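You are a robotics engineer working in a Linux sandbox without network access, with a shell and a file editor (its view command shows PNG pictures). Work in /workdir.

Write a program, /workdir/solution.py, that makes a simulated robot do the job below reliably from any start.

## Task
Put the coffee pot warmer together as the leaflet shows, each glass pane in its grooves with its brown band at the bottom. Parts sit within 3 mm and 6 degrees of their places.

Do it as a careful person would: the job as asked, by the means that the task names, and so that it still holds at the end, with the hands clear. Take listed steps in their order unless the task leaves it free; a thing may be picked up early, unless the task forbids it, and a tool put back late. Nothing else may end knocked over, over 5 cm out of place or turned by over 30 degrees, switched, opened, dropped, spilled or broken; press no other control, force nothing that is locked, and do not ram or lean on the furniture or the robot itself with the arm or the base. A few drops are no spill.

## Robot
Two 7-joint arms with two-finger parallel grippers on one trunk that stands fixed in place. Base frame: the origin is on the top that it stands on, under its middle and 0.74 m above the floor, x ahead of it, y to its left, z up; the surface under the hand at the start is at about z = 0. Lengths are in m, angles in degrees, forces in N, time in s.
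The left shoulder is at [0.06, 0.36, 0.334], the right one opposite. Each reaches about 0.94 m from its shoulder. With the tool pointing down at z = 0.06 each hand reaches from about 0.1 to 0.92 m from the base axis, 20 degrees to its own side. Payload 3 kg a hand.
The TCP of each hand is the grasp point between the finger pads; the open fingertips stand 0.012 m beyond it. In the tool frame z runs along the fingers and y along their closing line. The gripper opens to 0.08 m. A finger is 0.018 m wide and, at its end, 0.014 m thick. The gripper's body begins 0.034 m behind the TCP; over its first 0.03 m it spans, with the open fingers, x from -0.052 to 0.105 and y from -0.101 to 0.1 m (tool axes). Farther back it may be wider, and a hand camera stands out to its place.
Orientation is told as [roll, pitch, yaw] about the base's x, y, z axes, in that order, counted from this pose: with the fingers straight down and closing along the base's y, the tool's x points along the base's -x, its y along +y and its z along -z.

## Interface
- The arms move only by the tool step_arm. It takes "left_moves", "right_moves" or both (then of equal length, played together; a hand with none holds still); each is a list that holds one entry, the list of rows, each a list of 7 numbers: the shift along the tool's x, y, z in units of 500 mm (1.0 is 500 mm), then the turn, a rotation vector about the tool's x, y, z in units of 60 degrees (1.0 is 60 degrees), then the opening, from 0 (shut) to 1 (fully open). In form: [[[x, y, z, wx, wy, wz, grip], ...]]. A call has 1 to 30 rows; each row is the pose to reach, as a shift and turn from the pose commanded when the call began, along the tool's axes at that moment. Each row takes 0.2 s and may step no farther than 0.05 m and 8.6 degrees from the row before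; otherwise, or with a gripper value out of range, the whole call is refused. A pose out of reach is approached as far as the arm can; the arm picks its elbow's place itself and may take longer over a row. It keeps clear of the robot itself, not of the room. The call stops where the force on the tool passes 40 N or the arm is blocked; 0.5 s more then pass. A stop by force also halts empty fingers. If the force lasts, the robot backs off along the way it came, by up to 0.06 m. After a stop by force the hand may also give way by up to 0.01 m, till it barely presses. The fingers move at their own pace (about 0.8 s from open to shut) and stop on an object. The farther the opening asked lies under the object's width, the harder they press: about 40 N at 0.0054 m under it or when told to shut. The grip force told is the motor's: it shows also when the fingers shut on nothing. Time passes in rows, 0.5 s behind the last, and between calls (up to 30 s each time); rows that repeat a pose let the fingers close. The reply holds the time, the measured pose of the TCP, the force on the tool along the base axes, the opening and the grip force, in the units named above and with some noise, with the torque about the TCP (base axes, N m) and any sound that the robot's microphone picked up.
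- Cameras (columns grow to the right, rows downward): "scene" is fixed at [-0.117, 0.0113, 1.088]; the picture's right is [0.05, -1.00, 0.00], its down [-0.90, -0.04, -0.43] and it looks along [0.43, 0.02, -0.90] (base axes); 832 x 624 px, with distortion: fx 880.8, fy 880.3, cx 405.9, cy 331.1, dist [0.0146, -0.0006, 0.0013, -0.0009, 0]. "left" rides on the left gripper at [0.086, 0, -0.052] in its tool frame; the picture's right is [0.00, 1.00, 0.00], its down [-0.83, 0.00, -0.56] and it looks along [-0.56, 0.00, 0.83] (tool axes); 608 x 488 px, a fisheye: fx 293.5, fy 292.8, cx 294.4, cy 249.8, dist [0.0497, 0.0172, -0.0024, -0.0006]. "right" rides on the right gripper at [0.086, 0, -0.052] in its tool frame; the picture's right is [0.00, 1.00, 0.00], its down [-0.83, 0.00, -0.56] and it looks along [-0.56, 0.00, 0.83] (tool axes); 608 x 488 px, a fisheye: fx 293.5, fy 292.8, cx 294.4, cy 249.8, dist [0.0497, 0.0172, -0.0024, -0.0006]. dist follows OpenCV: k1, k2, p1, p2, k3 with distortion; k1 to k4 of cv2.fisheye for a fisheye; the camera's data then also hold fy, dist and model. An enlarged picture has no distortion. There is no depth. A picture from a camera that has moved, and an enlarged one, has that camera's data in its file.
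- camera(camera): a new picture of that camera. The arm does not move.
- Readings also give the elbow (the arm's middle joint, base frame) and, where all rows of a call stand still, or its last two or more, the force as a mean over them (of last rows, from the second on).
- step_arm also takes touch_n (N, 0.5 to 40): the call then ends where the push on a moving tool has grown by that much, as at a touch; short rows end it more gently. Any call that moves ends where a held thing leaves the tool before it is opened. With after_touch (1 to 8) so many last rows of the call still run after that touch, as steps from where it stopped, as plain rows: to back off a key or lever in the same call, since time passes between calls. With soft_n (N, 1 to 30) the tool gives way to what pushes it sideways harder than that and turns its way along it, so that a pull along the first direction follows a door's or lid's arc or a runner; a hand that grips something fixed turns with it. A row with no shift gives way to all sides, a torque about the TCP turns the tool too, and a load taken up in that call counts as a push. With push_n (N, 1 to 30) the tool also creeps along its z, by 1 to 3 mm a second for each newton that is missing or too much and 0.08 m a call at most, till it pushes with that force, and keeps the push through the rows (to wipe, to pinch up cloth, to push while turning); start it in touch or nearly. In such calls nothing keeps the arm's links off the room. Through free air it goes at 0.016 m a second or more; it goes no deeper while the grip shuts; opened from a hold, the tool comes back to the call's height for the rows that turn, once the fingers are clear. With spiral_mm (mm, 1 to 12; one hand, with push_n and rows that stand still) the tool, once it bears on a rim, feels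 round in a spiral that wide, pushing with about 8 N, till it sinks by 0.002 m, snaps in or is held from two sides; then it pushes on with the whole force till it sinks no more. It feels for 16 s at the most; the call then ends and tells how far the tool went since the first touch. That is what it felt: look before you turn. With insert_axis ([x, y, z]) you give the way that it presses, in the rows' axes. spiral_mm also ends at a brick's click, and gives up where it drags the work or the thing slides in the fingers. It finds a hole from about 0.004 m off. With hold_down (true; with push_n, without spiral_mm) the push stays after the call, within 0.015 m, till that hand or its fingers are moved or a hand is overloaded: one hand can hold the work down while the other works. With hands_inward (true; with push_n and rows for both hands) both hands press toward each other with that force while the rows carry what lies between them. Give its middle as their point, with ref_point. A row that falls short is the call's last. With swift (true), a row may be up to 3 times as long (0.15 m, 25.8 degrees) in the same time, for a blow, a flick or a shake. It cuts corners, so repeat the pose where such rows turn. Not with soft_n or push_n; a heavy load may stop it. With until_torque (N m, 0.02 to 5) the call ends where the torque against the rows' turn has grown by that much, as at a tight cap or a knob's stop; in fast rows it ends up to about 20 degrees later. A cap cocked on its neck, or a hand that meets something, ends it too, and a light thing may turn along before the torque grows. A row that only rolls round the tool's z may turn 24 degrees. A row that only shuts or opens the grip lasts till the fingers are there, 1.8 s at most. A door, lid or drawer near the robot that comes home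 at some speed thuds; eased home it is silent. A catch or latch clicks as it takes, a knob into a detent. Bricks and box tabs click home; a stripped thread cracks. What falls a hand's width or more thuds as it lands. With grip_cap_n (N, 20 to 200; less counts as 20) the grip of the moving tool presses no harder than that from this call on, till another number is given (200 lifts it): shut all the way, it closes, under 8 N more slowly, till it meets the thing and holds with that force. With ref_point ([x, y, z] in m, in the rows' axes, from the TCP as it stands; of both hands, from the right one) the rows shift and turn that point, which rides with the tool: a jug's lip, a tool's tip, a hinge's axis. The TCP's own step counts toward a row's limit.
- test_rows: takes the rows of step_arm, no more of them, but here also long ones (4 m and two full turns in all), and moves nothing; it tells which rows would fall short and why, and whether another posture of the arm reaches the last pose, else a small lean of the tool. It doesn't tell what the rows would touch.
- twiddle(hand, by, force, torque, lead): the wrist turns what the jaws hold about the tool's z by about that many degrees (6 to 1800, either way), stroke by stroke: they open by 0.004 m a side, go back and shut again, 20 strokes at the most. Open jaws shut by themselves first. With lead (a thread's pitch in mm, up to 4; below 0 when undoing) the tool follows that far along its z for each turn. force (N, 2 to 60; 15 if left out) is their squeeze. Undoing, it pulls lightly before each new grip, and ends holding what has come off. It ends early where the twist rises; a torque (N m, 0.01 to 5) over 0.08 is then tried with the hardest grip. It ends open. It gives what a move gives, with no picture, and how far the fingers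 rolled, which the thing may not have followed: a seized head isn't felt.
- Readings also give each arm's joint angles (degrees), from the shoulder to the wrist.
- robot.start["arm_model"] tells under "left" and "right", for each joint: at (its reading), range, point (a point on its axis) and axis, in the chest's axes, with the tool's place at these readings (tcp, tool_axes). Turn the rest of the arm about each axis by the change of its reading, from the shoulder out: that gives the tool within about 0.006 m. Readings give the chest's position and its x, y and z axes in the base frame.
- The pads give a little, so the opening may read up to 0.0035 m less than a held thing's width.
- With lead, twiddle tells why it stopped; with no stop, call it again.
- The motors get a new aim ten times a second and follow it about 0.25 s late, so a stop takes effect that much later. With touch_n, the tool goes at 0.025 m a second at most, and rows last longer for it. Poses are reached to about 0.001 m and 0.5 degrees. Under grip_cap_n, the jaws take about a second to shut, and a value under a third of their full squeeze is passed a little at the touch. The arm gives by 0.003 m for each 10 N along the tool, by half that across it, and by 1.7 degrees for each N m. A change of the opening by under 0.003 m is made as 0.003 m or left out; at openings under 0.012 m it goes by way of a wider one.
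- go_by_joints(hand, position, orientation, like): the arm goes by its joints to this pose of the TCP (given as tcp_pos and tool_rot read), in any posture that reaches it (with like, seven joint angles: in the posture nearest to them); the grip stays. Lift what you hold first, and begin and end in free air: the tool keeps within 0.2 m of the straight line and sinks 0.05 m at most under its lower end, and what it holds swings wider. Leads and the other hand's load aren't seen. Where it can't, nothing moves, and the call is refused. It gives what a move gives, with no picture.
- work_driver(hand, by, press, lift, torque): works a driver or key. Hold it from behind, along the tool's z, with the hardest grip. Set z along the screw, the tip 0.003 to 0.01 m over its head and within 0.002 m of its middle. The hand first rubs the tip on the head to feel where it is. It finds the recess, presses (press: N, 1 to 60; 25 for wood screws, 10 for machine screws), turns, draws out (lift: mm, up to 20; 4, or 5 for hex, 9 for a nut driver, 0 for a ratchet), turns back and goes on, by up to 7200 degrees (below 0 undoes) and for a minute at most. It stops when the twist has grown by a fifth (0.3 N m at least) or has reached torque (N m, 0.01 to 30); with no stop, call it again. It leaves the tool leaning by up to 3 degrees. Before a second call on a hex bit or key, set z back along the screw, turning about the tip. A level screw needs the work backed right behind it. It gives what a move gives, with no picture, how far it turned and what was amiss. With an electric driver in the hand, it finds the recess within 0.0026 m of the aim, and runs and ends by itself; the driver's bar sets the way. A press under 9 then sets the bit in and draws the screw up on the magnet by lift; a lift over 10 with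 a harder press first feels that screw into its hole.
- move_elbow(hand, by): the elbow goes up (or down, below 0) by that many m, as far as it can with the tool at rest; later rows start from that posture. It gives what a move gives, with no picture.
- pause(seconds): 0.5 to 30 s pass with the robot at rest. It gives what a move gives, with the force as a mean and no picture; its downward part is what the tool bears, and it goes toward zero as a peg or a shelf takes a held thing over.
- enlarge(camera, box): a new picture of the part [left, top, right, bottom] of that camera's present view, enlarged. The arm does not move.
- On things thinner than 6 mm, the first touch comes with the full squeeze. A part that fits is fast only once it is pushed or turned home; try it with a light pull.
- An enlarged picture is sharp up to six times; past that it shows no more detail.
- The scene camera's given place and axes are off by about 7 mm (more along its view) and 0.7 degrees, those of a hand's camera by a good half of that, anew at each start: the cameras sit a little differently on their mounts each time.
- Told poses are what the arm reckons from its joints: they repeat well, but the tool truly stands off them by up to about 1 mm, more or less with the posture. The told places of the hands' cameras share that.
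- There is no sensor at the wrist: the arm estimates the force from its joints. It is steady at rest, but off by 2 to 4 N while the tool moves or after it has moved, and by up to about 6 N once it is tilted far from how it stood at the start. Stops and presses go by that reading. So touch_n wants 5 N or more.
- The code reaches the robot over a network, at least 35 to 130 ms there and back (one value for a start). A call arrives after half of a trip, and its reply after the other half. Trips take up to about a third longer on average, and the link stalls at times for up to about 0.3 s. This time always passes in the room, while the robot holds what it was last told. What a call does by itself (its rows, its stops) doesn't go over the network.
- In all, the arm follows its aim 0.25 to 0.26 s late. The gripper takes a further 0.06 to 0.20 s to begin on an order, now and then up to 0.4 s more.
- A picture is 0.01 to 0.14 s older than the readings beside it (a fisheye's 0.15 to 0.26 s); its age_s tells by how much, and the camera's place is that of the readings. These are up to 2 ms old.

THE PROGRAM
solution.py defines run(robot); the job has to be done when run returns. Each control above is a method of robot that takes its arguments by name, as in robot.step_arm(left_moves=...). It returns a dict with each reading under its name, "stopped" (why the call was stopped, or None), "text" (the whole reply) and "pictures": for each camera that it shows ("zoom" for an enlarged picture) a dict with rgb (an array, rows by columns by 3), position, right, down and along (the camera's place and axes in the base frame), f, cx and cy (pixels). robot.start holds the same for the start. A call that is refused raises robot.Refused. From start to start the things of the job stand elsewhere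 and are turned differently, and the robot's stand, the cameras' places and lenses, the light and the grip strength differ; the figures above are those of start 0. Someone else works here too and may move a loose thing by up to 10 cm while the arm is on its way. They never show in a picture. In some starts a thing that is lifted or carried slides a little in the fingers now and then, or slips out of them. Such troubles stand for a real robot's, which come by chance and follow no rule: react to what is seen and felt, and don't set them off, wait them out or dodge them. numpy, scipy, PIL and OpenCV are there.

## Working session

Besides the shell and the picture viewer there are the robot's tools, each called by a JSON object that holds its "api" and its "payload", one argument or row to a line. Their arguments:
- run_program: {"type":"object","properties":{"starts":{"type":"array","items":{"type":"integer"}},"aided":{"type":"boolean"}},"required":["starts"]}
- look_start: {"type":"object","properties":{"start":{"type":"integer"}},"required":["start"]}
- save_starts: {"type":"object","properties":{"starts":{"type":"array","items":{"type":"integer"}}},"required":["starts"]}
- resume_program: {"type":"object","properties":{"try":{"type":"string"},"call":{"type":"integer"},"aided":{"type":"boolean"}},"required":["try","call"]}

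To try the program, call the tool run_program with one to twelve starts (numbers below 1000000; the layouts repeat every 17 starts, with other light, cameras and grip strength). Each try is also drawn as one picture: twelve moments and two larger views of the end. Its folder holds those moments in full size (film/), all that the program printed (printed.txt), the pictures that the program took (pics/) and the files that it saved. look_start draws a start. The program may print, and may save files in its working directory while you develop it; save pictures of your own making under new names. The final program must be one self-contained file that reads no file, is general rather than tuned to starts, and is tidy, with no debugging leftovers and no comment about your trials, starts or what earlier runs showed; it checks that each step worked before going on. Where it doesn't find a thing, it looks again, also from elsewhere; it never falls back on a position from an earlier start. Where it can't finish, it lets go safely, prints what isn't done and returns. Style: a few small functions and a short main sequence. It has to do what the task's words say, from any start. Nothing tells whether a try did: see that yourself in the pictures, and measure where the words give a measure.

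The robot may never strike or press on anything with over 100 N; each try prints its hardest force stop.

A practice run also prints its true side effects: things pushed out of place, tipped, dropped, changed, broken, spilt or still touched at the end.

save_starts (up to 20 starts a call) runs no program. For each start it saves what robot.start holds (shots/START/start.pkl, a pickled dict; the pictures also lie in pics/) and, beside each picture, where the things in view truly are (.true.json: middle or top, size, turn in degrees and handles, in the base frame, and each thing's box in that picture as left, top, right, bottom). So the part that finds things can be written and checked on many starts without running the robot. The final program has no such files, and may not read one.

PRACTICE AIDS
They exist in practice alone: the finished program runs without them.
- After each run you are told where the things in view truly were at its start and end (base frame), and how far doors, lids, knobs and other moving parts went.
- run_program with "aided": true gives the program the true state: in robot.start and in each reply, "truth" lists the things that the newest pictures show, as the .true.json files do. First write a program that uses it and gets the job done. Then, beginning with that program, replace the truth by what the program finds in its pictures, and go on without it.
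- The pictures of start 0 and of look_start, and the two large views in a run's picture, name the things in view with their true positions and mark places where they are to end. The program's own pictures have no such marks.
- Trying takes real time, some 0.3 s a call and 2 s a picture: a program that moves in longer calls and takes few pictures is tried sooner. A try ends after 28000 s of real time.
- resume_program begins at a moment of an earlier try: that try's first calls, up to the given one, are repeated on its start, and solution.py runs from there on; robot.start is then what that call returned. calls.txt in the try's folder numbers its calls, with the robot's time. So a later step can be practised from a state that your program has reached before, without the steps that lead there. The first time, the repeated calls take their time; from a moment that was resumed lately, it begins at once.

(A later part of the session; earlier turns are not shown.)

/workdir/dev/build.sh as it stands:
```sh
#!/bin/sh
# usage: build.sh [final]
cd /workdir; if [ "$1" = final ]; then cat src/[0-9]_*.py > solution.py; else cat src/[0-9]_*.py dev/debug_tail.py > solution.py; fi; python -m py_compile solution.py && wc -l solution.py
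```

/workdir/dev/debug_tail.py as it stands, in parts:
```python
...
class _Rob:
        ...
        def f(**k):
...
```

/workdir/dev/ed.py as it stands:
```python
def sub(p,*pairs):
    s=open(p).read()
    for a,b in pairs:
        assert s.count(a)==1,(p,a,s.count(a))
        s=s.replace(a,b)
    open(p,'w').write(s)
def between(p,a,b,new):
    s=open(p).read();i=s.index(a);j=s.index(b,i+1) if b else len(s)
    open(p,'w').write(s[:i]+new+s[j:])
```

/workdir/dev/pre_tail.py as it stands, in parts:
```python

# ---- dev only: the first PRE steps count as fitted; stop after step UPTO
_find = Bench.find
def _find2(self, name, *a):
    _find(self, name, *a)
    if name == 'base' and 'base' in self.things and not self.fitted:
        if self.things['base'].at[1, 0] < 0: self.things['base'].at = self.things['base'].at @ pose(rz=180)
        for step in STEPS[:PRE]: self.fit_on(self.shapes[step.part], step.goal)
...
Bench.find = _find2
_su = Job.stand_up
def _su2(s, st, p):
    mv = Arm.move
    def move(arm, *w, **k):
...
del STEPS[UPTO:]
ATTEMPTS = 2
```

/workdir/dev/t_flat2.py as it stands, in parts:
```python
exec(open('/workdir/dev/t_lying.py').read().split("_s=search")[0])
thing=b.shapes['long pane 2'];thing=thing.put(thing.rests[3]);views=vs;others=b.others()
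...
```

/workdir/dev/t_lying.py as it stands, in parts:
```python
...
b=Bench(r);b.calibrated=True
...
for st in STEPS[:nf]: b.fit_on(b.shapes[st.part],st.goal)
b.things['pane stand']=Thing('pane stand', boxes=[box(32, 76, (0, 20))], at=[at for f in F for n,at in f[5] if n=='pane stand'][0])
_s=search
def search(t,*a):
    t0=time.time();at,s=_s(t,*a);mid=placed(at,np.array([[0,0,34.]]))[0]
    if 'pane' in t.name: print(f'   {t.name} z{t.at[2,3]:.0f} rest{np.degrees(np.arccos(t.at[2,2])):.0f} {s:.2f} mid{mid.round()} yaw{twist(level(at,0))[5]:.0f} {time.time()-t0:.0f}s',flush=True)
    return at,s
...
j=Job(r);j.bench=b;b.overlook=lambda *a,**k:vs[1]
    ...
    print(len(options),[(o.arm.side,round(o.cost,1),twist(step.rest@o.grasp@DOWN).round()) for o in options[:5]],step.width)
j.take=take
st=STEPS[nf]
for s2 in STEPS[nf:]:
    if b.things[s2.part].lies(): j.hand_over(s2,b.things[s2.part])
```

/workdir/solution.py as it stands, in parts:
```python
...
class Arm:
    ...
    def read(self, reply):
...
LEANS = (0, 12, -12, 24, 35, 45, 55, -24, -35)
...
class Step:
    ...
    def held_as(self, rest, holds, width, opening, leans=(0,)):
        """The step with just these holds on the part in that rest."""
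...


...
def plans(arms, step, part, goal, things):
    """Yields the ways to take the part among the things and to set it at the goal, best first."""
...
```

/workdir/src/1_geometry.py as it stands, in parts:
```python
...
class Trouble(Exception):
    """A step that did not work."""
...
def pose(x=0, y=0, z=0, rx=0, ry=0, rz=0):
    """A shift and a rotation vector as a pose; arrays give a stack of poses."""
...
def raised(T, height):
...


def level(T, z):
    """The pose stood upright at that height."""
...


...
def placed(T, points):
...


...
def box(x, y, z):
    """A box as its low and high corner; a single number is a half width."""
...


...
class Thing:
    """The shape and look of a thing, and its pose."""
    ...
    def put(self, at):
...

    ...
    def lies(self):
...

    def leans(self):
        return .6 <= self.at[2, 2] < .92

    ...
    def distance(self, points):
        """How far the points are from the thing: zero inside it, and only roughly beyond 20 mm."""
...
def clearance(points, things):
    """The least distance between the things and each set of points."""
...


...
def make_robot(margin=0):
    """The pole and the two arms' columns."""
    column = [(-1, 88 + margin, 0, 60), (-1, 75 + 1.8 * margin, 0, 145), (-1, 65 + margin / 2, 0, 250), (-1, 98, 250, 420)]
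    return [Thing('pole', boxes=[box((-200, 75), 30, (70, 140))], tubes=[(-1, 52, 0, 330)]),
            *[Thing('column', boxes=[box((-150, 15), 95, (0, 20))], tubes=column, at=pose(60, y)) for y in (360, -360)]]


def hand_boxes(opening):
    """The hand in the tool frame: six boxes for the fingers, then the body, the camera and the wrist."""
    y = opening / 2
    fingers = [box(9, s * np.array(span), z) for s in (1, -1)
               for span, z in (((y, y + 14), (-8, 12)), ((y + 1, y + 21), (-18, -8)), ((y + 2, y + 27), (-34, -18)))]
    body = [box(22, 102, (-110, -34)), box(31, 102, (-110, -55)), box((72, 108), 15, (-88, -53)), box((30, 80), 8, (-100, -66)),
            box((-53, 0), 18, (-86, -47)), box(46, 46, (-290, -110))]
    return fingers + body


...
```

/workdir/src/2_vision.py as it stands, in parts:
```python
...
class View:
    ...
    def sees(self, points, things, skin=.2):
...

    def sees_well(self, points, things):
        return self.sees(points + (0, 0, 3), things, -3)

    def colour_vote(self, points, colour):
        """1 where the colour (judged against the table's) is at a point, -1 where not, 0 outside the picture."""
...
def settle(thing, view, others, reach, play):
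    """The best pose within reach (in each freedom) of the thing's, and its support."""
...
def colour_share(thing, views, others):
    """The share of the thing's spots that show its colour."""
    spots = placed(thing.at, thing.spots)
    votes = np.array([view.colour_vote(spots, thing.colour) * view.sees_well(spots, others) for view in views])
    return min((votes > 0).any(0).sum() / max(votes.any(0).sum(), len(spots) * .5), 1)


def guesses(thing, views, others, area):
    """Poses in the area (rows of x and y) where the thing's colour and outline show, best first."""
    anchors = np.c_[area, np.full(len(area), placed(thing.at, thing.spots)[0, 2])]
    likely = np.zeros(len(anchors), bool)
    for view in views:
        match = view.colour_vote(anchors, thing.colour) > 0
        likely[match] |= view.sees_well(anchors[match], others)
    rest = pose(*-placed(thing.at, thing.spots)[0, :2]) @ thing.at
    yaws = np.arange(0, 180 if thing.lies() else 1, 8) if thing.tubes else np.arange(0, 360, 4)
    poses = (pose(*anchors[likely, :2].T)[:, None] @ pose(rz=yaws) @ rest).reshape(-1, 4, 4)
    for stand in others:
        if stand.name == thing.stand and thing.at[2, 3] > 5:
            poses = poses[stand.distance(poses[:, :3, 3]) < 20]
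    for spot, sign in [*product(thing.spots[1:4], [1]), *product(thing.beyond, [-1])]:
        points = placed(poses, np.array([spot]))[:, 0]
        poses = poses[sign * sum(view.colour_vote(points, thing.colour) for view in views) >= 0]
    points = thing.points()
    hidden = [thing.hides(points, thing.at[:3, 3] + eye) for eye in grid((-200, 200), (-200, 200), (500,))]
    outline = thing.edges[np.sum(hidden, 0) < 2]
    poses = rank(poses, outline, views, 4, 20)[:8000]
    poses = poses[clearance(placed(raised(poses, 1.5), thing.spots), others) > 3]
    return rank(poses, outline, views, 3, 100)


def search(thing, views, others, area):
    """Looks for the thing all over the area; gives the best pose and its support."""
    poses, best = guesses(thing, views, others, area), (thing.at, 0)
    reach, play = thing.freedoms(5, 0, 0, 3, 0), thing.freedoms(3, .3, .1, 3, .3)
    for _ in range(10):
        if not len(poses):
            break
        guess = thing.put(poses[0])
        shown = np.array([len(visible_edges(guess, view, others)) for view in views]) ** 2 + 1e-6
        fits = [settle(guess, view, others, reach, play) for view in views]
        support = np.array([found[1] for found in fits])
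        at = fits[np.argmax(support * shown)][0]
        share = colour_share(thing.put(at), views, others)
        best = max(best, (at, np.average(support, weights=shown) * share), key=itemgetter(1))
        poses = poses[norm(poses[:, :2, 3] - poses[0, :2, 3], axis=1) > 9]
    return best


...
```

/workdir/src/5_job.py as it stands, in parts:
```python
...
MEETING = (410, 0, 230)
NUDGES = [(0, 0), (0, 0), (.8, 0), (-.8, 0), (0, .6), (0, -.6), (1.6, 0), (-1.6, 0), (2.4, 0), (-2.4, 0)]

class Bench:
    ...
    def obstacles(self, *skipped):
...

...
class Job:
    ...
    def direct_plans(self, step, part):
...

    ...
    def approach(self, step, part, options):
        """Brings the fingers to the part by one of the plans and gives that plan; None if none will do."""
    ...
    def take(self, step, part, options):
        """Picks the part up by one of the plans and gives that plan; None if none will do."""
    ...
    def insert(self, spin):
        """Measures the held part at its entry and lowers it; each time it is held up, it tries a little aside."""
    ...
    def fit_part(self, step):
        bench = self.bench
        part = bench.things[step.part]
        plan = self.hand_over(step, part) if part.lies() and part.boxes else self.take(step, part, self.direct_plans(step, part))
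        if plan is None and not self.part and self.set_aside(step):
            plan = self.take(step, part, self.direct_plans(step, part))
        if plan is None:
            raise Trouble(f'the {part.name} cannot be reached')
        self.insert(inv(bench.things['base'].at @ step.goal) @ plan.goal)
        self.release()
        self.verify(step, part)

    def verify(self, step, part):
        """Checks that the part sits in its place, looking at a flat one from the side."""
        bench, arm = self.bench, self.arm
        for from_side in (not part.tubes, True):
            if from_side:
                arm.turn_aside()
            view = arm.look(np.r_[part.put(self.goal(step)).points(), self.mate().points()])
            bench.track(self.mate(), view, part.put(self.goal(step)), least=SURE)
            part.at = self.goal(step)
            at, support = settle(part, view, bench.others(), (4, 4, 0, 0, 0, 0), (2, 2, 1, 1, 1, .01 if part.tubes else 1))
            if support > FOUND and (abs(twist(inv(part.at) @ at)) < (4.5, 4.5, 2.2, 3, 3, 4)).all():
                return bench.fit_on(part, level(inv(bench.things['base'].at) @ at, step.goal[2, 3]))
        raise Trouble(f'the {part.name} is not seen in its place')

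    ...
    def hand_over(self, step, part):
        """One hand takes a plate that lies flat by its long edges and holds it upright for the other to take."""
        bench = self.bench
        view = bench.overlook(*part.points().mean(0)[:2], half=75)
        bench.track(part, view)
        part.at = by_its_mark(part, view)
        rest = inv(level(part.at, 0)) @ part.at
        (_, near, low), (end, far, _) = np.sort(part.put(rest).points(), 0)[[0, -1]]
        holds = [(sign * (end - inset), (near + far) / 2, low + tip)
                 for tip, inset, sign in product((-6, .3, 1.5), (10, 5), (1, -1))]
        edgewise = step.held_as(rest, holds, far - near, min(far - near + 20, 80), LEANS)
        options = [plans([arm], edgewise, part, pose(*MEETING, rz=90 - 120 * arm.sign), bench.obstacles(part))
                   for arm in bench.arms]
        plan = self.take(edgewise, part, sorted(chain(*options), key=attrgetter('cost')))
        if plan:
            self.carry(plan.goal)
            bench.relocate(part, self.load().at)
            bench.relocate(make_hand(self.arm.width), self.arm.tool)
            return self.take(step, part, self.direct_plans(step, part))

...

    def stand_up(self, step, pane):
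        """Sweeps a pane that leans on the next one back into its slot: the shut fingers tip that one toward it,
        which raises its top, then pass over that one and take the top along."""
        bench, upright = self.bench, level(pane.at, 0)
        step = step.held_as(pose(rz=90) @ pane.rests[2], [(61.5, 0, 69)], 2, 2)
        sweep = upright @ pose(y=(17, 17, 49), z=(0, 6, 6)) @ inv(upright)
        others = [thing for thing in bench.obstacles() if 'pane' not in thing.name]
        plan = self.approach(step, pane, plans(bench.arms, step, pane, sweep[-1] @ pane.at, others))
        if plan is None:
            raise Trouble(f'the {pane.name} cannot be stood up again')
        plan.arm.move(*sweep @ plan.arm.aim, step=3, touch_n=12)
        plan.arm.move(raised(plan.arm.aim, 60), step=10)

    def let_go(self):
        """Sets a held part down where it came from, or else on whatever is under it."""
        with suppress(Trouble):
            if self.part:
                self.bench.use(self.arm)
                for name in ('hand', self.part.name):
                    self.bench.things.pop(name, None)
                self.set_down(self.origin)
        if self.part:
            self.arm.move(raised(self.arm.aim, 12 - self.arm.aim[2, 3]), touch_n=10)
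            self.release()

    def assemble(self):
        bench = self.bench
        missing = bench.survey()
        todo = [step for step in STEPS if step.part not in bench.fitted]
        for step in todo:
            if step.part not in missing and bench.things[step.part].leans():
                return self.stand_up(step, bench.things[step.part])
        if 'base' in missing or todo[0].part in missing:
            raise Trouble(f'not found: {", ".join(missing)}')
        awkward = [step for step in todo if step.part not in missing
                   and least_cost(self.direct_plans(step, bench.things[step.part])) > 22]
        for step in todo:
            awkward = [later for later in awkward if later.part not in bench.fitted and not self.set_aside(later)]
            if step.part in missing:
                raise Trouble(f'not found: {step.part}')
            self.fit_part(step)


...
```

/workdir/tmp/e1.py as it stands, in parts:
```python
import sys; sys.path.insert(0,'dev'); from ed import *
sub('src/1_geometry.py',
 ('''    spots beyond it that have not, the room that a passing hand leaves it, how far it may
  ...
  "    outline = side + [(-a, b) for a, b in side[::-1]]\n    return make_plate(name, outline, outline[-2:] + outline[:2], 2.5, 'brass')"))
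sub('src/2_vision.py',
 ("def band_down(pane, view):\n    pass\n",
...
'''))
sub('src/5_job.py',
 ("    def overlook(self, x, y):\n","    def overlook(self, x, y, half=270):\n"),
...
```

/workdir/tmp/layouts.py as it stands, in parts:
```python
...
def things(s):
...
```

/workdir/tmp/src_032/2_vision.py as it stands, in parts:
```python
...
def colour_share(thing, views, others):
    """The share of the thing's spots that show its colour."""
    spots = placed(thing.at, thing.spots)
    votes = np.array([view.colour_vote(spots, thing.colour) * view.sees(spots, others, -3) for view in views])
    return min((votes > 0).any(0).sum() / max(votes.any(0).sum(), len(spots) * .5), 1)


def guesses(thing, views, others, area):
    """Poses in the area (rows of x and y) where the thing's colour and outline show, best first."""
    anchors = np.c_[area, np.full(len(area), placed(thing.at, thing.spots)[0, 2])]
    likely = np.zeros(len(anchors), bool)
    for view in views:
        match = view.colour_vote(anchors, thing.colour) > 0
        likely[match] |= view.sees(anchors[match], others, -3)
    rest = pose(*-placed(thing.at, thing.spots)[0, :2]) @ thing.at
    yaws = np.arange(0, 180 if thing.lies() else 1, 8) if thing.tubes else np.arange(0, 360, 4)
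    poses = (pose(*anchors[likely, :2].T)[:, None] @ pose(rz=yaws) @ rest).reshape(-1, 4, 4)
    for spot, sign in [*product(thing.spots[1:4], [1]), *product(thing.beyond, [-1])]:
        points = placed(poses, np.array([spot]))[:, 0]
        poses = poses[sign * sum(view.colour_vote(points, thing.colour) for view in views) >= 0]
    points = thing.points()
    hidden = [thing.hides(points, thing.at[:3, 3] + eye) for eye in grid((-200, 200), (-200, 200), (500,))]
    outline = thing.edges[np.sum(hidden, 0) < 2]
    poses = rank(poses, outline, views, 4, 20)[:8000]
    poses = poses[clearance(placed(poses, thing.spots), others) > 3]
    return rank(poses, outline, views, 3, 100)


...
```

View /workdir/tmp/show.png

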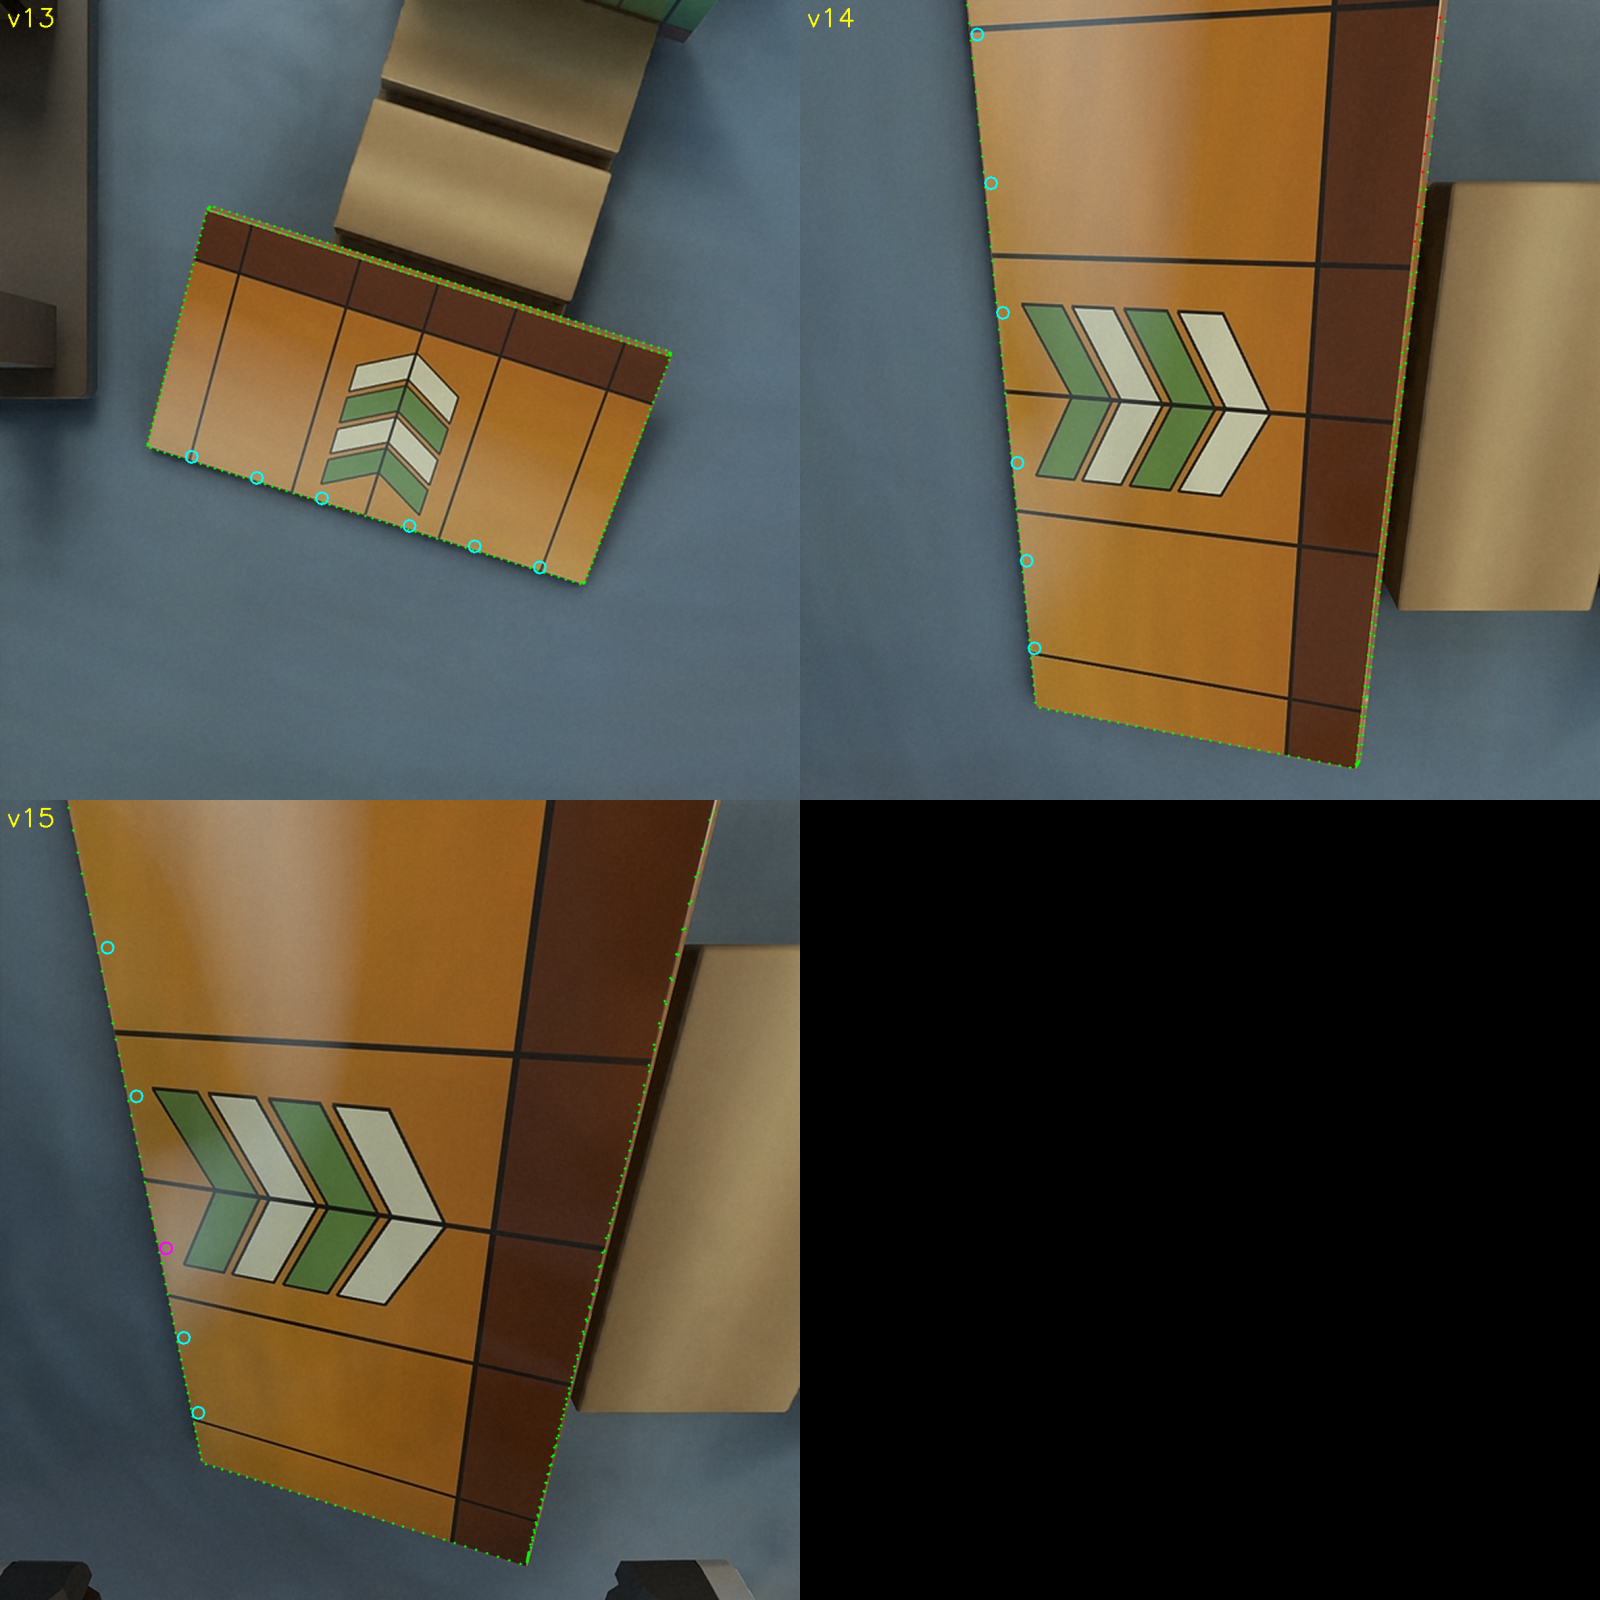

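```bash
cd /workdir; python - <<'E'
import sys; sys.path.insert(0,'dev')
from ed import *
p='src/5_job.py'
between(p,"    def stand_up(self","    def let_go(self",'''    def sweep(self, step, pane):
        """Shut fingers sweep a pane that leans on the next one back into its slot (first tipping that one toward it,
        which raises its top above that one), or a pane that lies half off the stand onto the table."""
        bench, upright = self.bench, level(pane.at, 0)
        hold, ahead, up = INTO_SLOT if pane.at[2, 2] > 0 else OFF_STAND
        step = step.held_as(pose(rz=90) @ inv(upright) @ pane.at, [hold], 2, 2)
        way = upright @ pose(y=ahead, z=up) @ inv(upright)
        others = [thing for thing in bench.obstacles() if 'pane' not in thing.name]
        plan = self.approach(step, pane, plans(bench.arms, step, pane, way[-1] @ pane.at, others))
        if plan is None:
            raise Trouble(f'the fallen {pane.name} cannot be reached')
        plan.arm.move(*way @ plan.arm.aim, step=3, touch_n=12)
        plan.arm.move(raised(plan.arm.aim, 60), step=10)

''')
between(p,"        rest = inv(level(part.at, 0)) @ part.at\n","        options = [plans([arm], edgewise",'''        holds = [(sign * (x - inset), -z / 2, tip) for tip, inset, sign in product((-6, .3, 1.5), (10, 5), (1, -1))]
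        edgewise = step.held_as(part.rests[-1], holds, z, min(z + 20, 80), LEANS)
''')
sub(p,('''upright for the other to take."""
        bench = self.bench
''','''upright for the other to take."""
        bench, (x, _, z) = self.bench, part.boxes[0][1]
'''),
('''bench.things[step.part].leans():
                return self.stand_up(step''','''bench.things[step.part].slants():
                return self.sweep(step'''),
("NUDGES = [","INTO_SLOT = (61.5, 0, 69), (17, 17, 49), (0, 6, 6)\nOFF_STAND = (-13, 0, 21.7), (-43, -43, -68), (0, -19, -19)\nNUDGES = ["))
sub('src/1_geometry.py',('''    def leans(self):
        return .6 <= self.at[2, 2] < .92''','''    def slants(self):
        return bool(self.sway) and .25 < abs(self.at[2, 2]) < .92'''))
s=open('dev/pre_tail.py').read().replace('stand_up','sweep').replace('ATTEMPTS = 2','ATTEMPTS = 3');open('dev/pre_tail.py','w').write(s)
E
dev/build.sh; (echo "PRE, UPTO, STAND = 4, 5, (287, 262, -107)"; cat dev/pre_tail.py) >> solution.py; python -m py_compile solution.py
```

```text
1380 solution.py
```

{"api": "resume_program", "payload": {
  "try": "034_start108",
  "call": 262,
  "aided": true
}}

```text
start 108: the program ran to its end; ended at 789 s after 113 calls; force stops 0; side effects: none; picture: runs/036_start108/film.png
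truly, at the start (base frame, m): brass candle cup middle [0.292, 0.417, 0.006], turned -54.0 degrees; white tealight middle [0.451, -0.039, 0.008], turned -156.0 degrees; short glass chimney middle [0.478, 0.323, 0.023], turned 179.0 degrees; short green glass pane middle [0.23, 0.28, 0.04], turned -107.0 degrees; short green glass pane middle [0.268, 0.268, 0.04], turned -107.0 degrees; long orange glass pane middle [0.306, 0.256, 0.04], turned -107.0 degrees; long orange glass pane middle [0.344, 0.244, 0.04], turned -107.0 degrees; bronze crown frame middle [0.441, -0.209, 0.008], turned -6.0 degrees; long brass grate bar middle [0.136, 0.16, 0.009], turned 71.0 degrees; short brass grate bar middle [0.453, 0.047, 0.009], turned -49.0 degrees; leaflet middle [0.644, 0.034, 0.133], turned -90.0 degrees; bronze warmer base middle [0.315, 0.07, 0.047], turned -90.0 degrees; beech pane stand middle [0.287, 0.262, 0.01], turned -107.0 degrees
truly, at the end (base frame, m): long orange glass pane middle [0.376, 0.232, 0.015], turned -107.0 degrees; bronze crown frame middle [0.441, -0.209, 0.008], turned -6.0 degrees; short brass grate bar middle [0.453, 0.047, 0.009], turned -49.0 degrees
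the fallen long pane 2 cannot be reached
the fallen long pane 2 cannot be reached
the fallen long pane 2 cannot be reached
Not done: long pane 2
```

```bash
cd /workdir; grep -vE "settle base|search (short|long bar|frame|leaf|bar)" runs/036*/log.txt | sed 's/np.float64//g' | cut -c1-250
```

```text
[537s c28]   search base 0.63 at[316.5   69.19  -1.82 -89.99] 
[567s c42] mount right [-0.45 -1.27 -4.68 -0.02  0.01  0.16]
[602s c59] mount left [ 0.54 -1.32  8.44  0.53  0.18  0.06]
[602s c59]   search long pane 2 0.43 at[348.69 243.03   5.95  72.1 ] err[-27.6  11.1  24.9] tilt112
[602s c59]   search long pane 2 0.45 at[333.61 267.51   6.11 -25.32] err[-43.9  32.4  24.9] tilt112
[602s c59]   search long pane 2 0.45 at[275.41 232.48  17.87 152.33] err[-93.7  22.2  28. ] tilt112
[602s c59]   search long pane 2 0.63 at[279.98 224.45  21.8  117.86] err[-85.9  24.8   6.8] tilt112
[602s c59]   search long pane 2 0.81 at[346.08 241.32  26.44  47.2 ] err[ 0.3 -0.2 -0.9] tilt112
[602s c59]   search long pane 2 0.41 at[295.93 255.13   1.99  56.13] err[-47.7  12.9 -13. ] tilt112
[602s c59] TROUBLE the fallen long pane 2 cannot be reached
[674s c82]   search base 0.74 at[315.08  68.44   0.06  89.8 ] 
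[674s c82]   search long pane 2 0.43 at[330.45 266.14   5.97 146.29] err[-45.4  34.4  24.9] tilt112
[674s c82]   search long pane 2 0.42 at[334.41 270.32   6.18 -27.26] err[-43.3  35.   24.9] tilt112
[674s c82]   search long pane 2 0.44 at[281.85 230.36  18.21 153.57] err[-87.6  19.2  29.2] tilt112
[674s c82]   search long pane 2 0.65 at[273.32 226.5   21.73 117.72] err[-92.4  26.9   6.7] tilt112
[674s c82]   search long pane 2 0.81 at[346.11 241.39  26.42  47.23] err[ 0.3 -0.1 -0.9] tilt112
[674s c82]   search long pane 2 0.47 at[343.57 243.35   2.04  55.69] err[ -0.2   0.7 -13. ] tilt112
[674s c82] TROUBLE the fallen long pane 2 cannot be reached
[752s c108]   search base 0.74 at[315.18  68.46   0.26  89.81] 
[752s c108]   search long pane 2 0.42 at[329.35 257.52   6.15 152.11] err[-46.4  26.   25.1] tilt112
[752s c108]   search long pane 2 0.45 at[302.85 296.54   5.85 161.92] err[-71.8  68.8  24.5] tilt112
[752s c108]   search long pane 2 0.45 at[294.85 291.73  18.05 -16.88] err[-87.7  39.1  29.2] tilt112
[752s c108]   search long pane 2 0.65 at[280.06 224.4   21.8  117.78] err[-85.7  24.8   6.8] tilt112
[752s c108]   search long pane 2 0.82 at[346.17 241.5   26.42  47.23] err[ 0.4  0.  -0.9] tilt112
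[752s c108]   search long pane 2 0.40 at[345.07 244.33   1.99  54.3 ] err[  1.    0.7 -13. ] tilt112
[752s c108] TROUBLE the fallen long pane 2 cannot be reached
[789s c111] real 584s cpu 257s
```

```bash
cd /workdir; python - <<'E'
import sys; sys.path.insert(0,'dev')
from ed import *
p='src/5_job.py'
sub(p,("hold, ahead, up = INTO_SLOT","aside, tip, ahead, up = INTO_SLOT"),("[hold], 2, 2)","[(aside, y, tip) for y in (0, 15, -15, 30, -30)], 2, 2)"),
("INTO_SLOT = (61.5, 0, 69), ","INTO_SLOT = 61.5, 69, "),("OFF_STAND = (-13, 0, 21.7), ","OFF_STAND = -13, 21.7, "))
sub('dev/t_lying.py',("    if b.things[s2.part].lies():","    if b.things[s2.part].slants():\n        j.approach=lambda st,p,o:take(st,p,list(o))\n        with suppress(Trouble): j.sweep(s2,b.things[s2.part])\n    elif b.things[s2.part].lies():"))
E
export OMP_NUM_THREADS=1; python dev/t_lying.py 34:108 43,44,45,46 4 | tail -1 | sed 's/np.float64//g; s/array//g'
```

```text
2 [('right', (7.0), ([-13.,  30.,  34.,   0.,   0., 180.])), ('right', (9.6), ([-13.,  30.,  34.,   0.,  -0.,   0.]))] 2
```

```bash
cd /workdir; dev/build.sh; (echo "PRE, UPTO, STAND = 4, 5, (287, 262, -107)"; cat dev/pre_tail.py) >> solution.py; python -m py_compile solution.py
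```

```text
1380 solution.py
```

{"api": "resume_program", "payload": {
  "try": "034_start108",
  "call": 262,
  "aided": true
}}

```text
start 108: the program ran to its end; ended at 867 s after 174 calls; force stops 0; side effects: none; picture: runs/037_start108/film.png
truly, at the start (base frame, m): brass candle cup middle [0.292, 0.417, 0.006], turned -54.0 degrees; white tealight middle [0.451, -0.039, 0.008], turned -156.0 degrees; short glass chimney middle [0.478, 0.323, 0.023], turned 179.0 degrees; short green glass pane middle [0.23, 0.28, 0.04], turned -107.0 degrees; short green glass pane middle [0.268, 0.268, 0.04], turned -107.0 degrees; long orange glass pane middle [0.306, 0.256, 0.04], turned -107.0 degrees; long orange glass pane middle [0.344, 0.244, 0.04], turned -107.0 degrees; bronze crown frame middle [0.441, -0.209, 0.008], turned -6.0 degrees; long brass grate bar middle [0.136, 0.16, 0.009], turned 71.0 degrees; short brass grate bar middle [0.453, 0.047, 0.009], turned -49.0 degrees; leaflet middle [0.644, 0.034, 0.133], turned -90.0 degrees; bronze warmer base middle [0.315, 0.07, 0.047], turned -90.0 degrees; beech pane stand middle [0.287, 0.262, 0.01], turned -107.0 degrees
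truly, at the end (base frame, m): brass candle cup middle [0.314, 0.07, 0.016], turned 156.0 degrees; white tealight middle [0.315, 0.071, 0.022], turned -66.0 degrees; short glass chimney middle [0.315, 0.07, 0.037], turned 142.0 degrees; long orange glass pane middle [0.27, 0.071, 0.048], turned -90.0 degrees; long orange glass pane middle [0.36, 0.07, 0.048], turned 90.0 degrees; bronze crown frame middle [0.441, -0.209, 0.008], turned -6.0 degrees; long brass grate bar middle [0.136, 0.16, 0.009], turned 71.0 degrees; short brass grate bar middle [0.453, 0.047, 0.009], turned -49.0 degrees
The warmer is put together.
```

```bash
cd /workdir; grep -vE "settle base|search (short|long bar|frame|leaf|bar)|move True" runs/037*/log.txt | sed 's/np.float64//g' | cut -c1-270
```

```text
[537s c28]   search base 0.64 at[316.78  68.89  -1.76  90.  ] 
[565s c42] mount right [-1.01 -1.25 -4.68  0.    0.15 -0.04]
[599s c59] mount left [ 0.86 -1.41  8.57  0.53  0.09  0.17]
[599s c59]   search long pane 2 0.45 at[306.39 304.06   6.01 162.45] err[-69.5  72.4  25. ] tilt112
[599s c59]   search long pane 2 0.45 at[295.4  274.72   6.02 -17.43] err[-80.8  42.2  25. ] tilt112
[599s c59]   search long pane 2 0.45 at[281.71 230.61  18.13 153.28] err[-87.7  20.   28.6] tilt112
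[599s c59]   search long pane 2 0.64 at[277.41 225.53  21.41 117.84] err[-88.5  25.9   6.3] tilt112
[599s c59]   search long pane 2 0.81 at[345.7  241.11  26.45  47.13] err[-0.1 -0.5 -0.8] tilt112
[599s c59]   search long pane 2 0.46 at[343.33 243.94   2.01  55.81] err[ -0.4   1.4 -13. ] tilt112
[650s c67]   v13 settle long pane 2 0.80 d[0.09 0.34 0.08 0.07 0.22 0.01] err[ 0.1 -0.3 -0.6] tilt112
[655s c70]   v14 settle long pane 2 0.86 d[-0.11  0.04 -0.02  0.08 -0.05 -0.1 ] err[ 0.  -0.4 -0.6] tilt112
[663s c75] NOTE stroke True v15 [383.2 260.4  33.8] [('n glass pane', [0.23, 0.28, 0.04], 0), ('n glass pane', [0.268, 0.268, 0.04], 0), ('e glass pane', [0.27, 0.071, 0.048], 0), ('e glass pane', [0.391, 0.226, 0.002], 90), ('h pane stand', [0.287, 0.262, 0.01], 0)]
[666s c78] NOTE stroke True v16 [383.7 260.6  16.5] [('n glass pane', [0.23, 0.28, 0.04], 0), ('n glass pane', [0.268, 0.268, 0.04], 0), ('e glass pane', [0.27, 0.071, 0.048], 0), ('e glass pane', [0.391, 0.226, 0.002], 90), ('h pane stand', [0.287, 0.262, 0.01], 0)]
[670s c81] NOTE stroke True v17 [407.4 254.4  16.2] [('n glass pane', [0.23, 0.28, 0.04], 0), ('n glass pane', [0.268, 0.268, 0.04], 0), ('e glass pane', [0.27, 0.071, 0.048], 0), ('e glass pane', [0.415, 0.22, 0.002], 90), ('h pane stand', [0.287, 0.262, 0.01], 0)]
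[710s c98] grip right 80 -> 79.6 F0.1 at[353.9 130.  349.7]
[724s c110]   search base 0.74 at[315.48  68.83  -0.07  90.01] 
[724s c110]   search long pane 2 0.42 at[286.6  252.89   5.93 -15.99] err[-127.4   33.8   37.9] tilt90
[724s c110]   search long pane 2 0.39 at[287.7  256.79   5.99 -17.74] err[-126.9   36.1   37.9] tilt90
[724s c110]   search long pane 2 0.47 at[275.45 232.81  18.04 152.31] err[-131.6   35.6   41.1] tilt90
[724s c110]   search long pane 2 0.65 at[278.08 225.38  21.47 117.7 ] err[-125.7   38.7   19.4] tilt90
[724s c110]   search long pane 2 0.43 at[380.38 227.48  26.88  47.42] err[-3.4 -1.  12.7] tilt90
[724s c110]   search long pane 2 0.84 at[383.19 229.31   1.59  55.1 ] err[ 1.3 -0.7 -0.4] tilt90
[771s c118]   v22 settle long pane 2 0.85 d[ 0.98 -1.2  -1.01  0.01  0.08  0.03] err[ 0.7  0.6 -1.6] tilt90
[779s c122]   v23 settle long pane 2 0.81 d[ 0.68  0.66 -1.52 -0.03 -0.15  0.08] err[-0.6  1.6 -1. ] tilt90
[785s c125]   v24 settle long pane 2 0.88 d[-0.35  1.32 -0.28 -0.06 -0.15 -0.09] err[-1.   1.3  0.4] tilt90
[791s c129] grip left 0 -> 67.0 F38.3 at[431.1 273.5  13.1]
[792s c130] TOOK long pane 2 ('left', (6.6), (0.0), array([ 55.9 ,  10.3 ,  33.95, -90.  ,  -0.  ,   0.  ]))
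[810s c136]   v25 settle long pane 2 0.84 d[-0.02 -4.69  0.76 -0.06 -0.03  4.72] err[-0.3  0.3  0.4] tilt0
[814s c139]   v26 settle long pane 2 0.80 d[ 0.17 -0.31  0.34 -0.32 -0.01  0.01] err[-0.2  0.1  0.7] tilt0
[819s c143] grip right 0 -> 3.4 F37.8 at[385.1   7.9 315.3]
[821s c145] grip left 80 -> 79.9 F0.1 at[464.6 -18.3 277.5]
[833s c150] TOOK long pane 2 ('right', (11.9), (180.0), array([26.22,  0.  , 70.62,  0.  , 24.  ,  0.  ]))
[837s c153]   v27 find_in_fingers long pane 2 0.90 d[-0.27 -1.28 -0.53 -0.85  0.06  0.05] err[ 0.9 -0.  -0.5] tilt0
[842s c157]   v28 find_in_fingers long pane 2 0.83 d[ 0.03 -0.52 -0.43 -0.28  0.04  0.15] err[-0.1 -0.   0. ] tilt1
[852s c163] grip right 22 -> 21.4 F0.0 at[359.1  96.1  84.1]
[855s c166] elbow [ 34.3  30.   28.3 109.2 -25.9  69.2 -13.5]
[859s c169]   v29 settle long pane 2 0.80 d[ 0.18  0.24  0.02 -0.12  0.05  0.  ] err[-0.1 -0.4 -0.3] tilt0
[859s c169] FITTED long pane 2 [0.18 0.24 0.   0.   0.   0.  ]
[867s c172] real 569s cpu 169s
```

```bash
cd /workdir; python - <<'E'
import sys; sys.path.insert(0,'dev')
from ed import *
sub('src/2_vision.py',('''    """The share of the thing's spots that show its colour."""
    spots = placed(thing.at, thing.spots)
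''','''    """The share of the thing's spots that show its colour; of a thing that lies, spots on its face are taken."""
    spots = placed(thing.at, thing.spots * (1, 1, .3 if thing.lies() else 1))
'''))
sub('dev/t_lying.py',("at=[at for f in F for n,at in f[5] if n=='pane stand'][0])","at=pose(*map(float,B[3].split(',')[:2]),rz=float(B[3].split(',')[2])) if len(B)>3 and 'flat' not in __file__ else [at for f in F for n,at in f[5] if n=='pane stand'][0])"),("    if 'pane' in t.name: print","    if 'pane' in t.name and (t.at[2,2]<.5 or s>.55): print"),("j.take=take\n","j.take=take\nif 'noplan' in os.environ: raise SystemExit\n"))
E
export OMP_NUM_THREADS=1 noplan=1; (python dev/t_lying.py 34:103 53,54,55,56 4; python dev/t_lying.py 34:105 55,56,57,58 5; python dev/t_lying.py 33:113 18,19,20,21 5 397,124,-114) > tmp/a.txt 2>&1 & (python dev/t_lying.py 34:108 43,44,45,46 4; python dev/t_lying.py 34:104 43,44,45,46 4; python dev/t_lying.py 33:113 1,2,3,4 5 397,124,-114) > tmp/b.txt 2>&1; wait; cat tmp/a.txt tmp/b.txt | grep -v " 0.00 "
```

```text
   long pane 2 z22 rest90 0.81 mid[386. 184.  22.] yaw-73 3s
   short pane 1 z6 rest0 0.75 mid[304. 159.  40.] yaw-73 2s
   short pane 2 z6 rest0 0.70 mid[304. 159.  40.] yaw107 2s
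   short pane 2 z6 rest6 0.58 mid[352. 166.  40.] yaw-73 2s
   short pane 1 z6 rest0 0.64 mid[344.  92.  40.] yaw102 2s
   short pane 1 z6 rest6 0.60 mid[346.  92.  40.] yaw-79 2s
   short pane 1 z22 rest90 0.48 mid[414. 198.  22.] yaw-174 3s
   short pane 1 z27 rest111 0.39 mid[416. 195.  15.] yaw-174 3s
   short pane 1 z2 rest90 0.76 mid[417. 199.   2.] yaw-174 3s
   short pane 2 z6 rest0 0.64 mid[344.  92.  40.] yaw102 2s
   short pane 2 z6 rest6 0.60 mid[346.  92.  40.] yaw-79 2s
   short pane 2 z22 rest90 0.48 mid[414. 198.  22.] yaw-174 2s
   short pane 1 z6 rest0 0.72 mid[343. 153.  40.] yaw66 3s
   short pane 2 z6 rest6 0.72 mid[377. 132.  40.] yaw-114 3s
   long pane 2 z22 rest90 0.64 mid[284. 267.  21.] yaw162 3s
   long pane 2 z27 rest111 0.81 mid[376. 232.  14.] yaw73 2s
   long pane 2 z2 rest90 0.53 mid[394. 227.   2.] yaw-108 2s
   short pane 1 z6 rest0 0.73 mid[230. 281.  40.] yaw72 1s
   short pane 2 z6 rest0 0.74 mid[230. 281.  40.] yaw-108 1s
   long pane 2 z22 rest90 0.82 mid[433. 159.  22.] yaw-73 2s
   short pane 1 z6 rest0 0.74 mid[378. 167.  40.] yaw103 2s
   short pane 2 z6 rest0 0.65 mid[340. 159.  40.] yaw-79 2s
   short pane 2 z6 rest6 0.59 mid[342. 160.  40.] yaw-79 2s
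   short pane 1 z6 rest0 0.64 mid[380. 131.  40.] yaw66 2s
   short pane 1 z6 rest6 0.72 mid[382. 130.  40.] yaw66 3s
   short pane 1 z18 rest40 0.78 mid[364. 142.  44.] yaw66 2s
   short pane 1 z22 rest90 0.59 mid[384. 140.  22.] yaw-116 2s
   short pane 2 z6 rest0 0.66 mid[385. 128.  40.] yaw66 3s
   short pane 2 z6 rest6 0.75 mid[382. 130.  40.] yaw66 3s
   short pane 2 z18 rest40 0.79 mid[364. 142.  44.] yaw66 2s
```

```bash
cd /workdir; python - <<'E'
import sys; sys.path.insert(0,'dev')
from ed import *
sub('src/2_vision.py',("poses = poses[clearance(placed(raised(poses, 1.5), thing.spots), others) > 3]","poses = poses[clearance(placed(poses, thing.spots), others) > 3]"),
('''    def sees_well(self, points, things):
        return self.sees(points + (0, 0, 3), things, -3)

''',''),
("view.sees_well(spots, others)","view.sees(spots, others, -3)"),("view.sees_well(anchors[match], others)","view.sees(anchors[match], others, -3)"),
('''    for stand in others:
        if stand.name == thing.stand and thing.at[2, 3] > 5:
            poses = poses[stand.distance(poses[:, :3, 3]) < 20]
''',''),
('''    poses, best = guesses(thing, views, others, area), (thing.at, 0)
''','''    rivals = [other for other in others if other.name != thing.stand]
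    poses, best = guesses(thing, views, rivals, area), (thing.at, 0)
    for stand in others:
        if stand not in rivals and thing.at[2, 3] > 5:
            poses = poses[stand.distance(poses[:, :3, 3]) < 20]
'''),
("share = colour_share(thing.put(at), views, others)","share = colour_share(thing.put(at), views, rivals)"))
E
export OMP_NUM_THREADS=1 noplan=1; (python dev/t_lying.py 34:103 53,54,55,56 4; python dev/t_lying.py 34:105 55,56,57,58 5; python dev/t_lying.py 33:113 18,19,20,21 5 397,124,-114) > tmp/a.txt 2>&1 & (python dev/t_lying.py 34:108 43,44,45,46 4; python dev/t_lying.py 34:104 43,44,45,46 4; python dev/t_lying.py 33:113 1,2,3,4 5 397,124,-114) > tmp/b.txt 2>&1; wait; cat tmp/a.txt tmp/b.txt | grep -v " 0.00 "
```

```text
   long pane 2 z22 rest90 0.81 mid[386. 184.  22.] yaw-73 4s
   long pane 2 z27 rest111 0.50 mid[386. 196.  15.] yaw-71 4s
   long pane 2 z2 rest90 0.57 mid[359. 181.   2.] yaw18 4s
   short pane 1 z6 rest0 0.75 mid[304. 159.  40.] yaw-73 3s
   short pane 2 z6 rest0 0.64 mid[339. 170.  40.] yaw-73 2s
   short pane 2 z6 rest6 0.58 mid[352. 166.  40.] yaw-73 3s
   short pane 2 z27 rest111 0.22 mid[339. 143.  15.] yaw-176 2s
   short pane 2 z2 rest90 0.08 mid[341. 158.   2.] yaw-180 2s
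   short pane 1 z6 rest0 0.64 mid[344.  92.  40.] yaw102 3s
   short pane 1 z6 rest6 0.60 mid[346.  92.  40.] yaw-79 3s
   short pane 1 z22 rest90 0.48 mid[414. 198.  22.] yaw-174 3s
   short pane 1 z27 rest111 0.39 mid[416. 195.  15.] yaw-174 3s
   short pane 1 z2 rest90 0.76 mid[417. 199.   2.] yaw-174 3s
   short pane 2 z6 rest0 0.64 mid[344.  92.  40.] yaw102 2s
   short pane 2 z6 rest6 0.60 mid[346.  92.  40.] yaw-79 3s
   short pane 2 z22 rest90 0.48 mid[414. 198.  22.] yaw-174 3s
   short pane 1 z6 rest0 0.72 mid[343. 153.  40.] yaw66 3s
   short pane 2 z6 rest6 0.72 mid[377. 132.  40.] yaw-114 2s
   short pane 2 z27 rest111 0.09 mid[391. 141.  15.] yaw-80 1s
   long pane 2 z22 rest90 0.64 mid[284. 267.  21.] yaw162 4s
   long pane 2 z27 rest111 0.81 mid[376. 232.  14.] yaw73 4s
   long pane 2 z2 rest90 0.64 mid[288. 260.   2.] yaw-18 3s
   short pane 1 z6 rest0 0.73 mid[230. 281.  40.] yaw72 2s
   short pane 2 z6 rest0 0.71 mid[268. 269.  40.] yaw-108 1s
   long pane 2 z22 rest90 0.82 mid[433. 159.  22.] yaw-73 3s
   long pane 2 z27 rest111 0.64 mid[434. 159.  15.] yaw-73 3s
   long pane 2 z2 rest90 0.51 mid[434. 159.   2.] yaw-75 3s
   short pane 1 z6 rest0 0.74 mid[378. 167.  40.] yaw103 2s
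   short pane 2 z6 rest0 0.65 mid[340. 159.  40.] yaw-79 2s
   short pane 2 z6 rest6 0.59 mid[342. 160.  40.] yaw-79 3s
   short pane 1 z6 rest0 0.64 mid[380. 131.  40.] yaw66 3s
   short pane 1 z6 rest6 0.72 mid[382. 130.  40.] yaw66 3s
   short pane 1 z18 rest40 0.78 mid[364. 142.  44.] yaw66 2s
   short pane 1 z22 rest90 0.59 mid[384. 140.  22.] yaw-116 2s
   short pane 1 z27 rest111 0.56 mid[385. 132.  15.] yaw-114 2s
   short pane 1 z2 rest90 0.49 mid[373. 137.   2.] yaw65 3s
   short pane 2 z6 rest0 0.66 mid[385. 128.  40.] yaw66 3s
   short pane 2 z6 rest6 0.75 mid[382. 130.  40.] yaw66 3s
   short pane 2 z18 rest40 0.59 mid[407. 128.  45.] yaw-114 3s
```

```bash
cd /workdir; dev/build.sh final; awk 'length>120{print FILENAME": "FNR": "length}' src/*.py; python -m pyflakes solution.py 2>&1 | head; python - <<'E'
import ast,re
s=open('/workdir/solution.py').read()
t=ast.parse(s)
names=set()
for n in ast.walk(t):
    if isinstance(n,(ast.FunctionDef,ast.ClassDef)): names.add(n.name)
    if isinstance(n,ast.alias): names.add(n.asname or n.name)
    if isinstance(n,ast.Name) and n.id.isupper(): names.add(n.id)
print([n for n in names if len(re.findall(r'\b'+n+r'\b',s))<2])
print(sorted([(n.end_lineno-n.lineno+1,n.name) for n in ast.walk(t) if isinstance(n,ast.FunctionDef)])[-10:])
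E
```

```text
1290 solution.py
src/1_geometry.py: 273: 123
src/1_geometry.py: 283: 128
src/5_job.py: 304: 129
src/5_job.py: 322: 123
src/5_job.py: 396: 121
python3.13: No module named pyflakes
['__post_init__', 'run']
[(17, 'look'), (18, 'choose'), (18, 'edge_points'), (18, 'insert'), (19, 'guesses'), (19, 'make_things'), (19, 'take'), (20, 'plans'), (20, 'search'), (21, 'find')]
```

```bash
cd /workdir; python - <<'E'
import sys; sys.path.insert(0,'dev')
from ed import *
sub('src/1_geometry.py',('''    column = [(-1, 88 + margin, 0, 60), (-1, 75 + 1.8 * margin, 0, 145), (-1, 65 + margin / 2, 0, 250), (-1, 98, 250, 420)]
    return [Thing('pole', boxes=[box((-200, 75), 30, (70, 140))], tubes=[(-1, 52, 0, 330)]),
            *[Thing('column', boxes=[box((-150, 15), 95, (0, 20))], tubes=column, at=pose(60, y)) for y in (360, -360)]]
''','''    column = Thing('column', boxes=[box((-150, 15), 95, (0, 20))],
                   tubes=[(-1, 88 + margin, 0, 60), (-1, 75 + 1.8 * margin, 0, 145), (-1, 65 + margin / 2, 0, 250),
                          (-1, 98, 250, 420)])
    return [Thing('pole', boxes=[box((-200, 75), 30, (70, 140))], tubes=[(-1, 52, 0, 330)]),
            column.put(pose(60, 360)), column.put(pose(60, -360))]
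'''),
('''box((72, 108), 15, (-88, -53)), box((30, 80), 8, (-100, -66)),
            box((-53, 0)''','''box((72, 108), 15, (-88, -53)),
            box((30, 80), 8, (-100, -66)), box((-53, 0)'''))
sub('src/5_job.py',('''        plan = self.hand_over(step, part) if part.lies() and part.boxes else self.take(step, part, self.direct_plans(step, part))
''','''        if part.lies() and part.boxes:
            plan = self.hand_over(step, part)
        else:
            plan = self.take(step, part, self.direct_plans(step, part))
'''),
('''            at, support = settle(part, view, bench.others(), (4, 4, 0, 0, 0, 0), (2, 2, 1, 1, 1, .01 if part.tubes else 1))
''','''            play = (2, 2, 1, 1, 1, .01 if part.tubes else 1)
            at, support = settle(part, view, bench.others(), (4, 4, 0, 0, 0, 0), play)
'''),
('''        step = step.held_as(pose(rz=90) @ inv(upright) @ pane.at, [(aside, y, tip) for y in (0, 15, -15, 30, -30)], 2, 2)
''','''        holds = [(aside, y, tip) for y in (0, 15, -15, 30, -30)]
        step = step.held_as(pose(rz=90) @ inv(upright) @ pane.at, holds, 2, 2)
'''),
('''INTO_SLOT = 61.5''','''# A sweep: how far beside the pane's foot and how high the fingertips begin, then their shifts across and up.
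INTO_SLOT = 61.5'''))
E
dev/build.sh;  awk 'length>120{print FILENAME": "FNR": "length}' src/*.py; cp -r src tmp/src_038
```

```text
1386 solution.py
```

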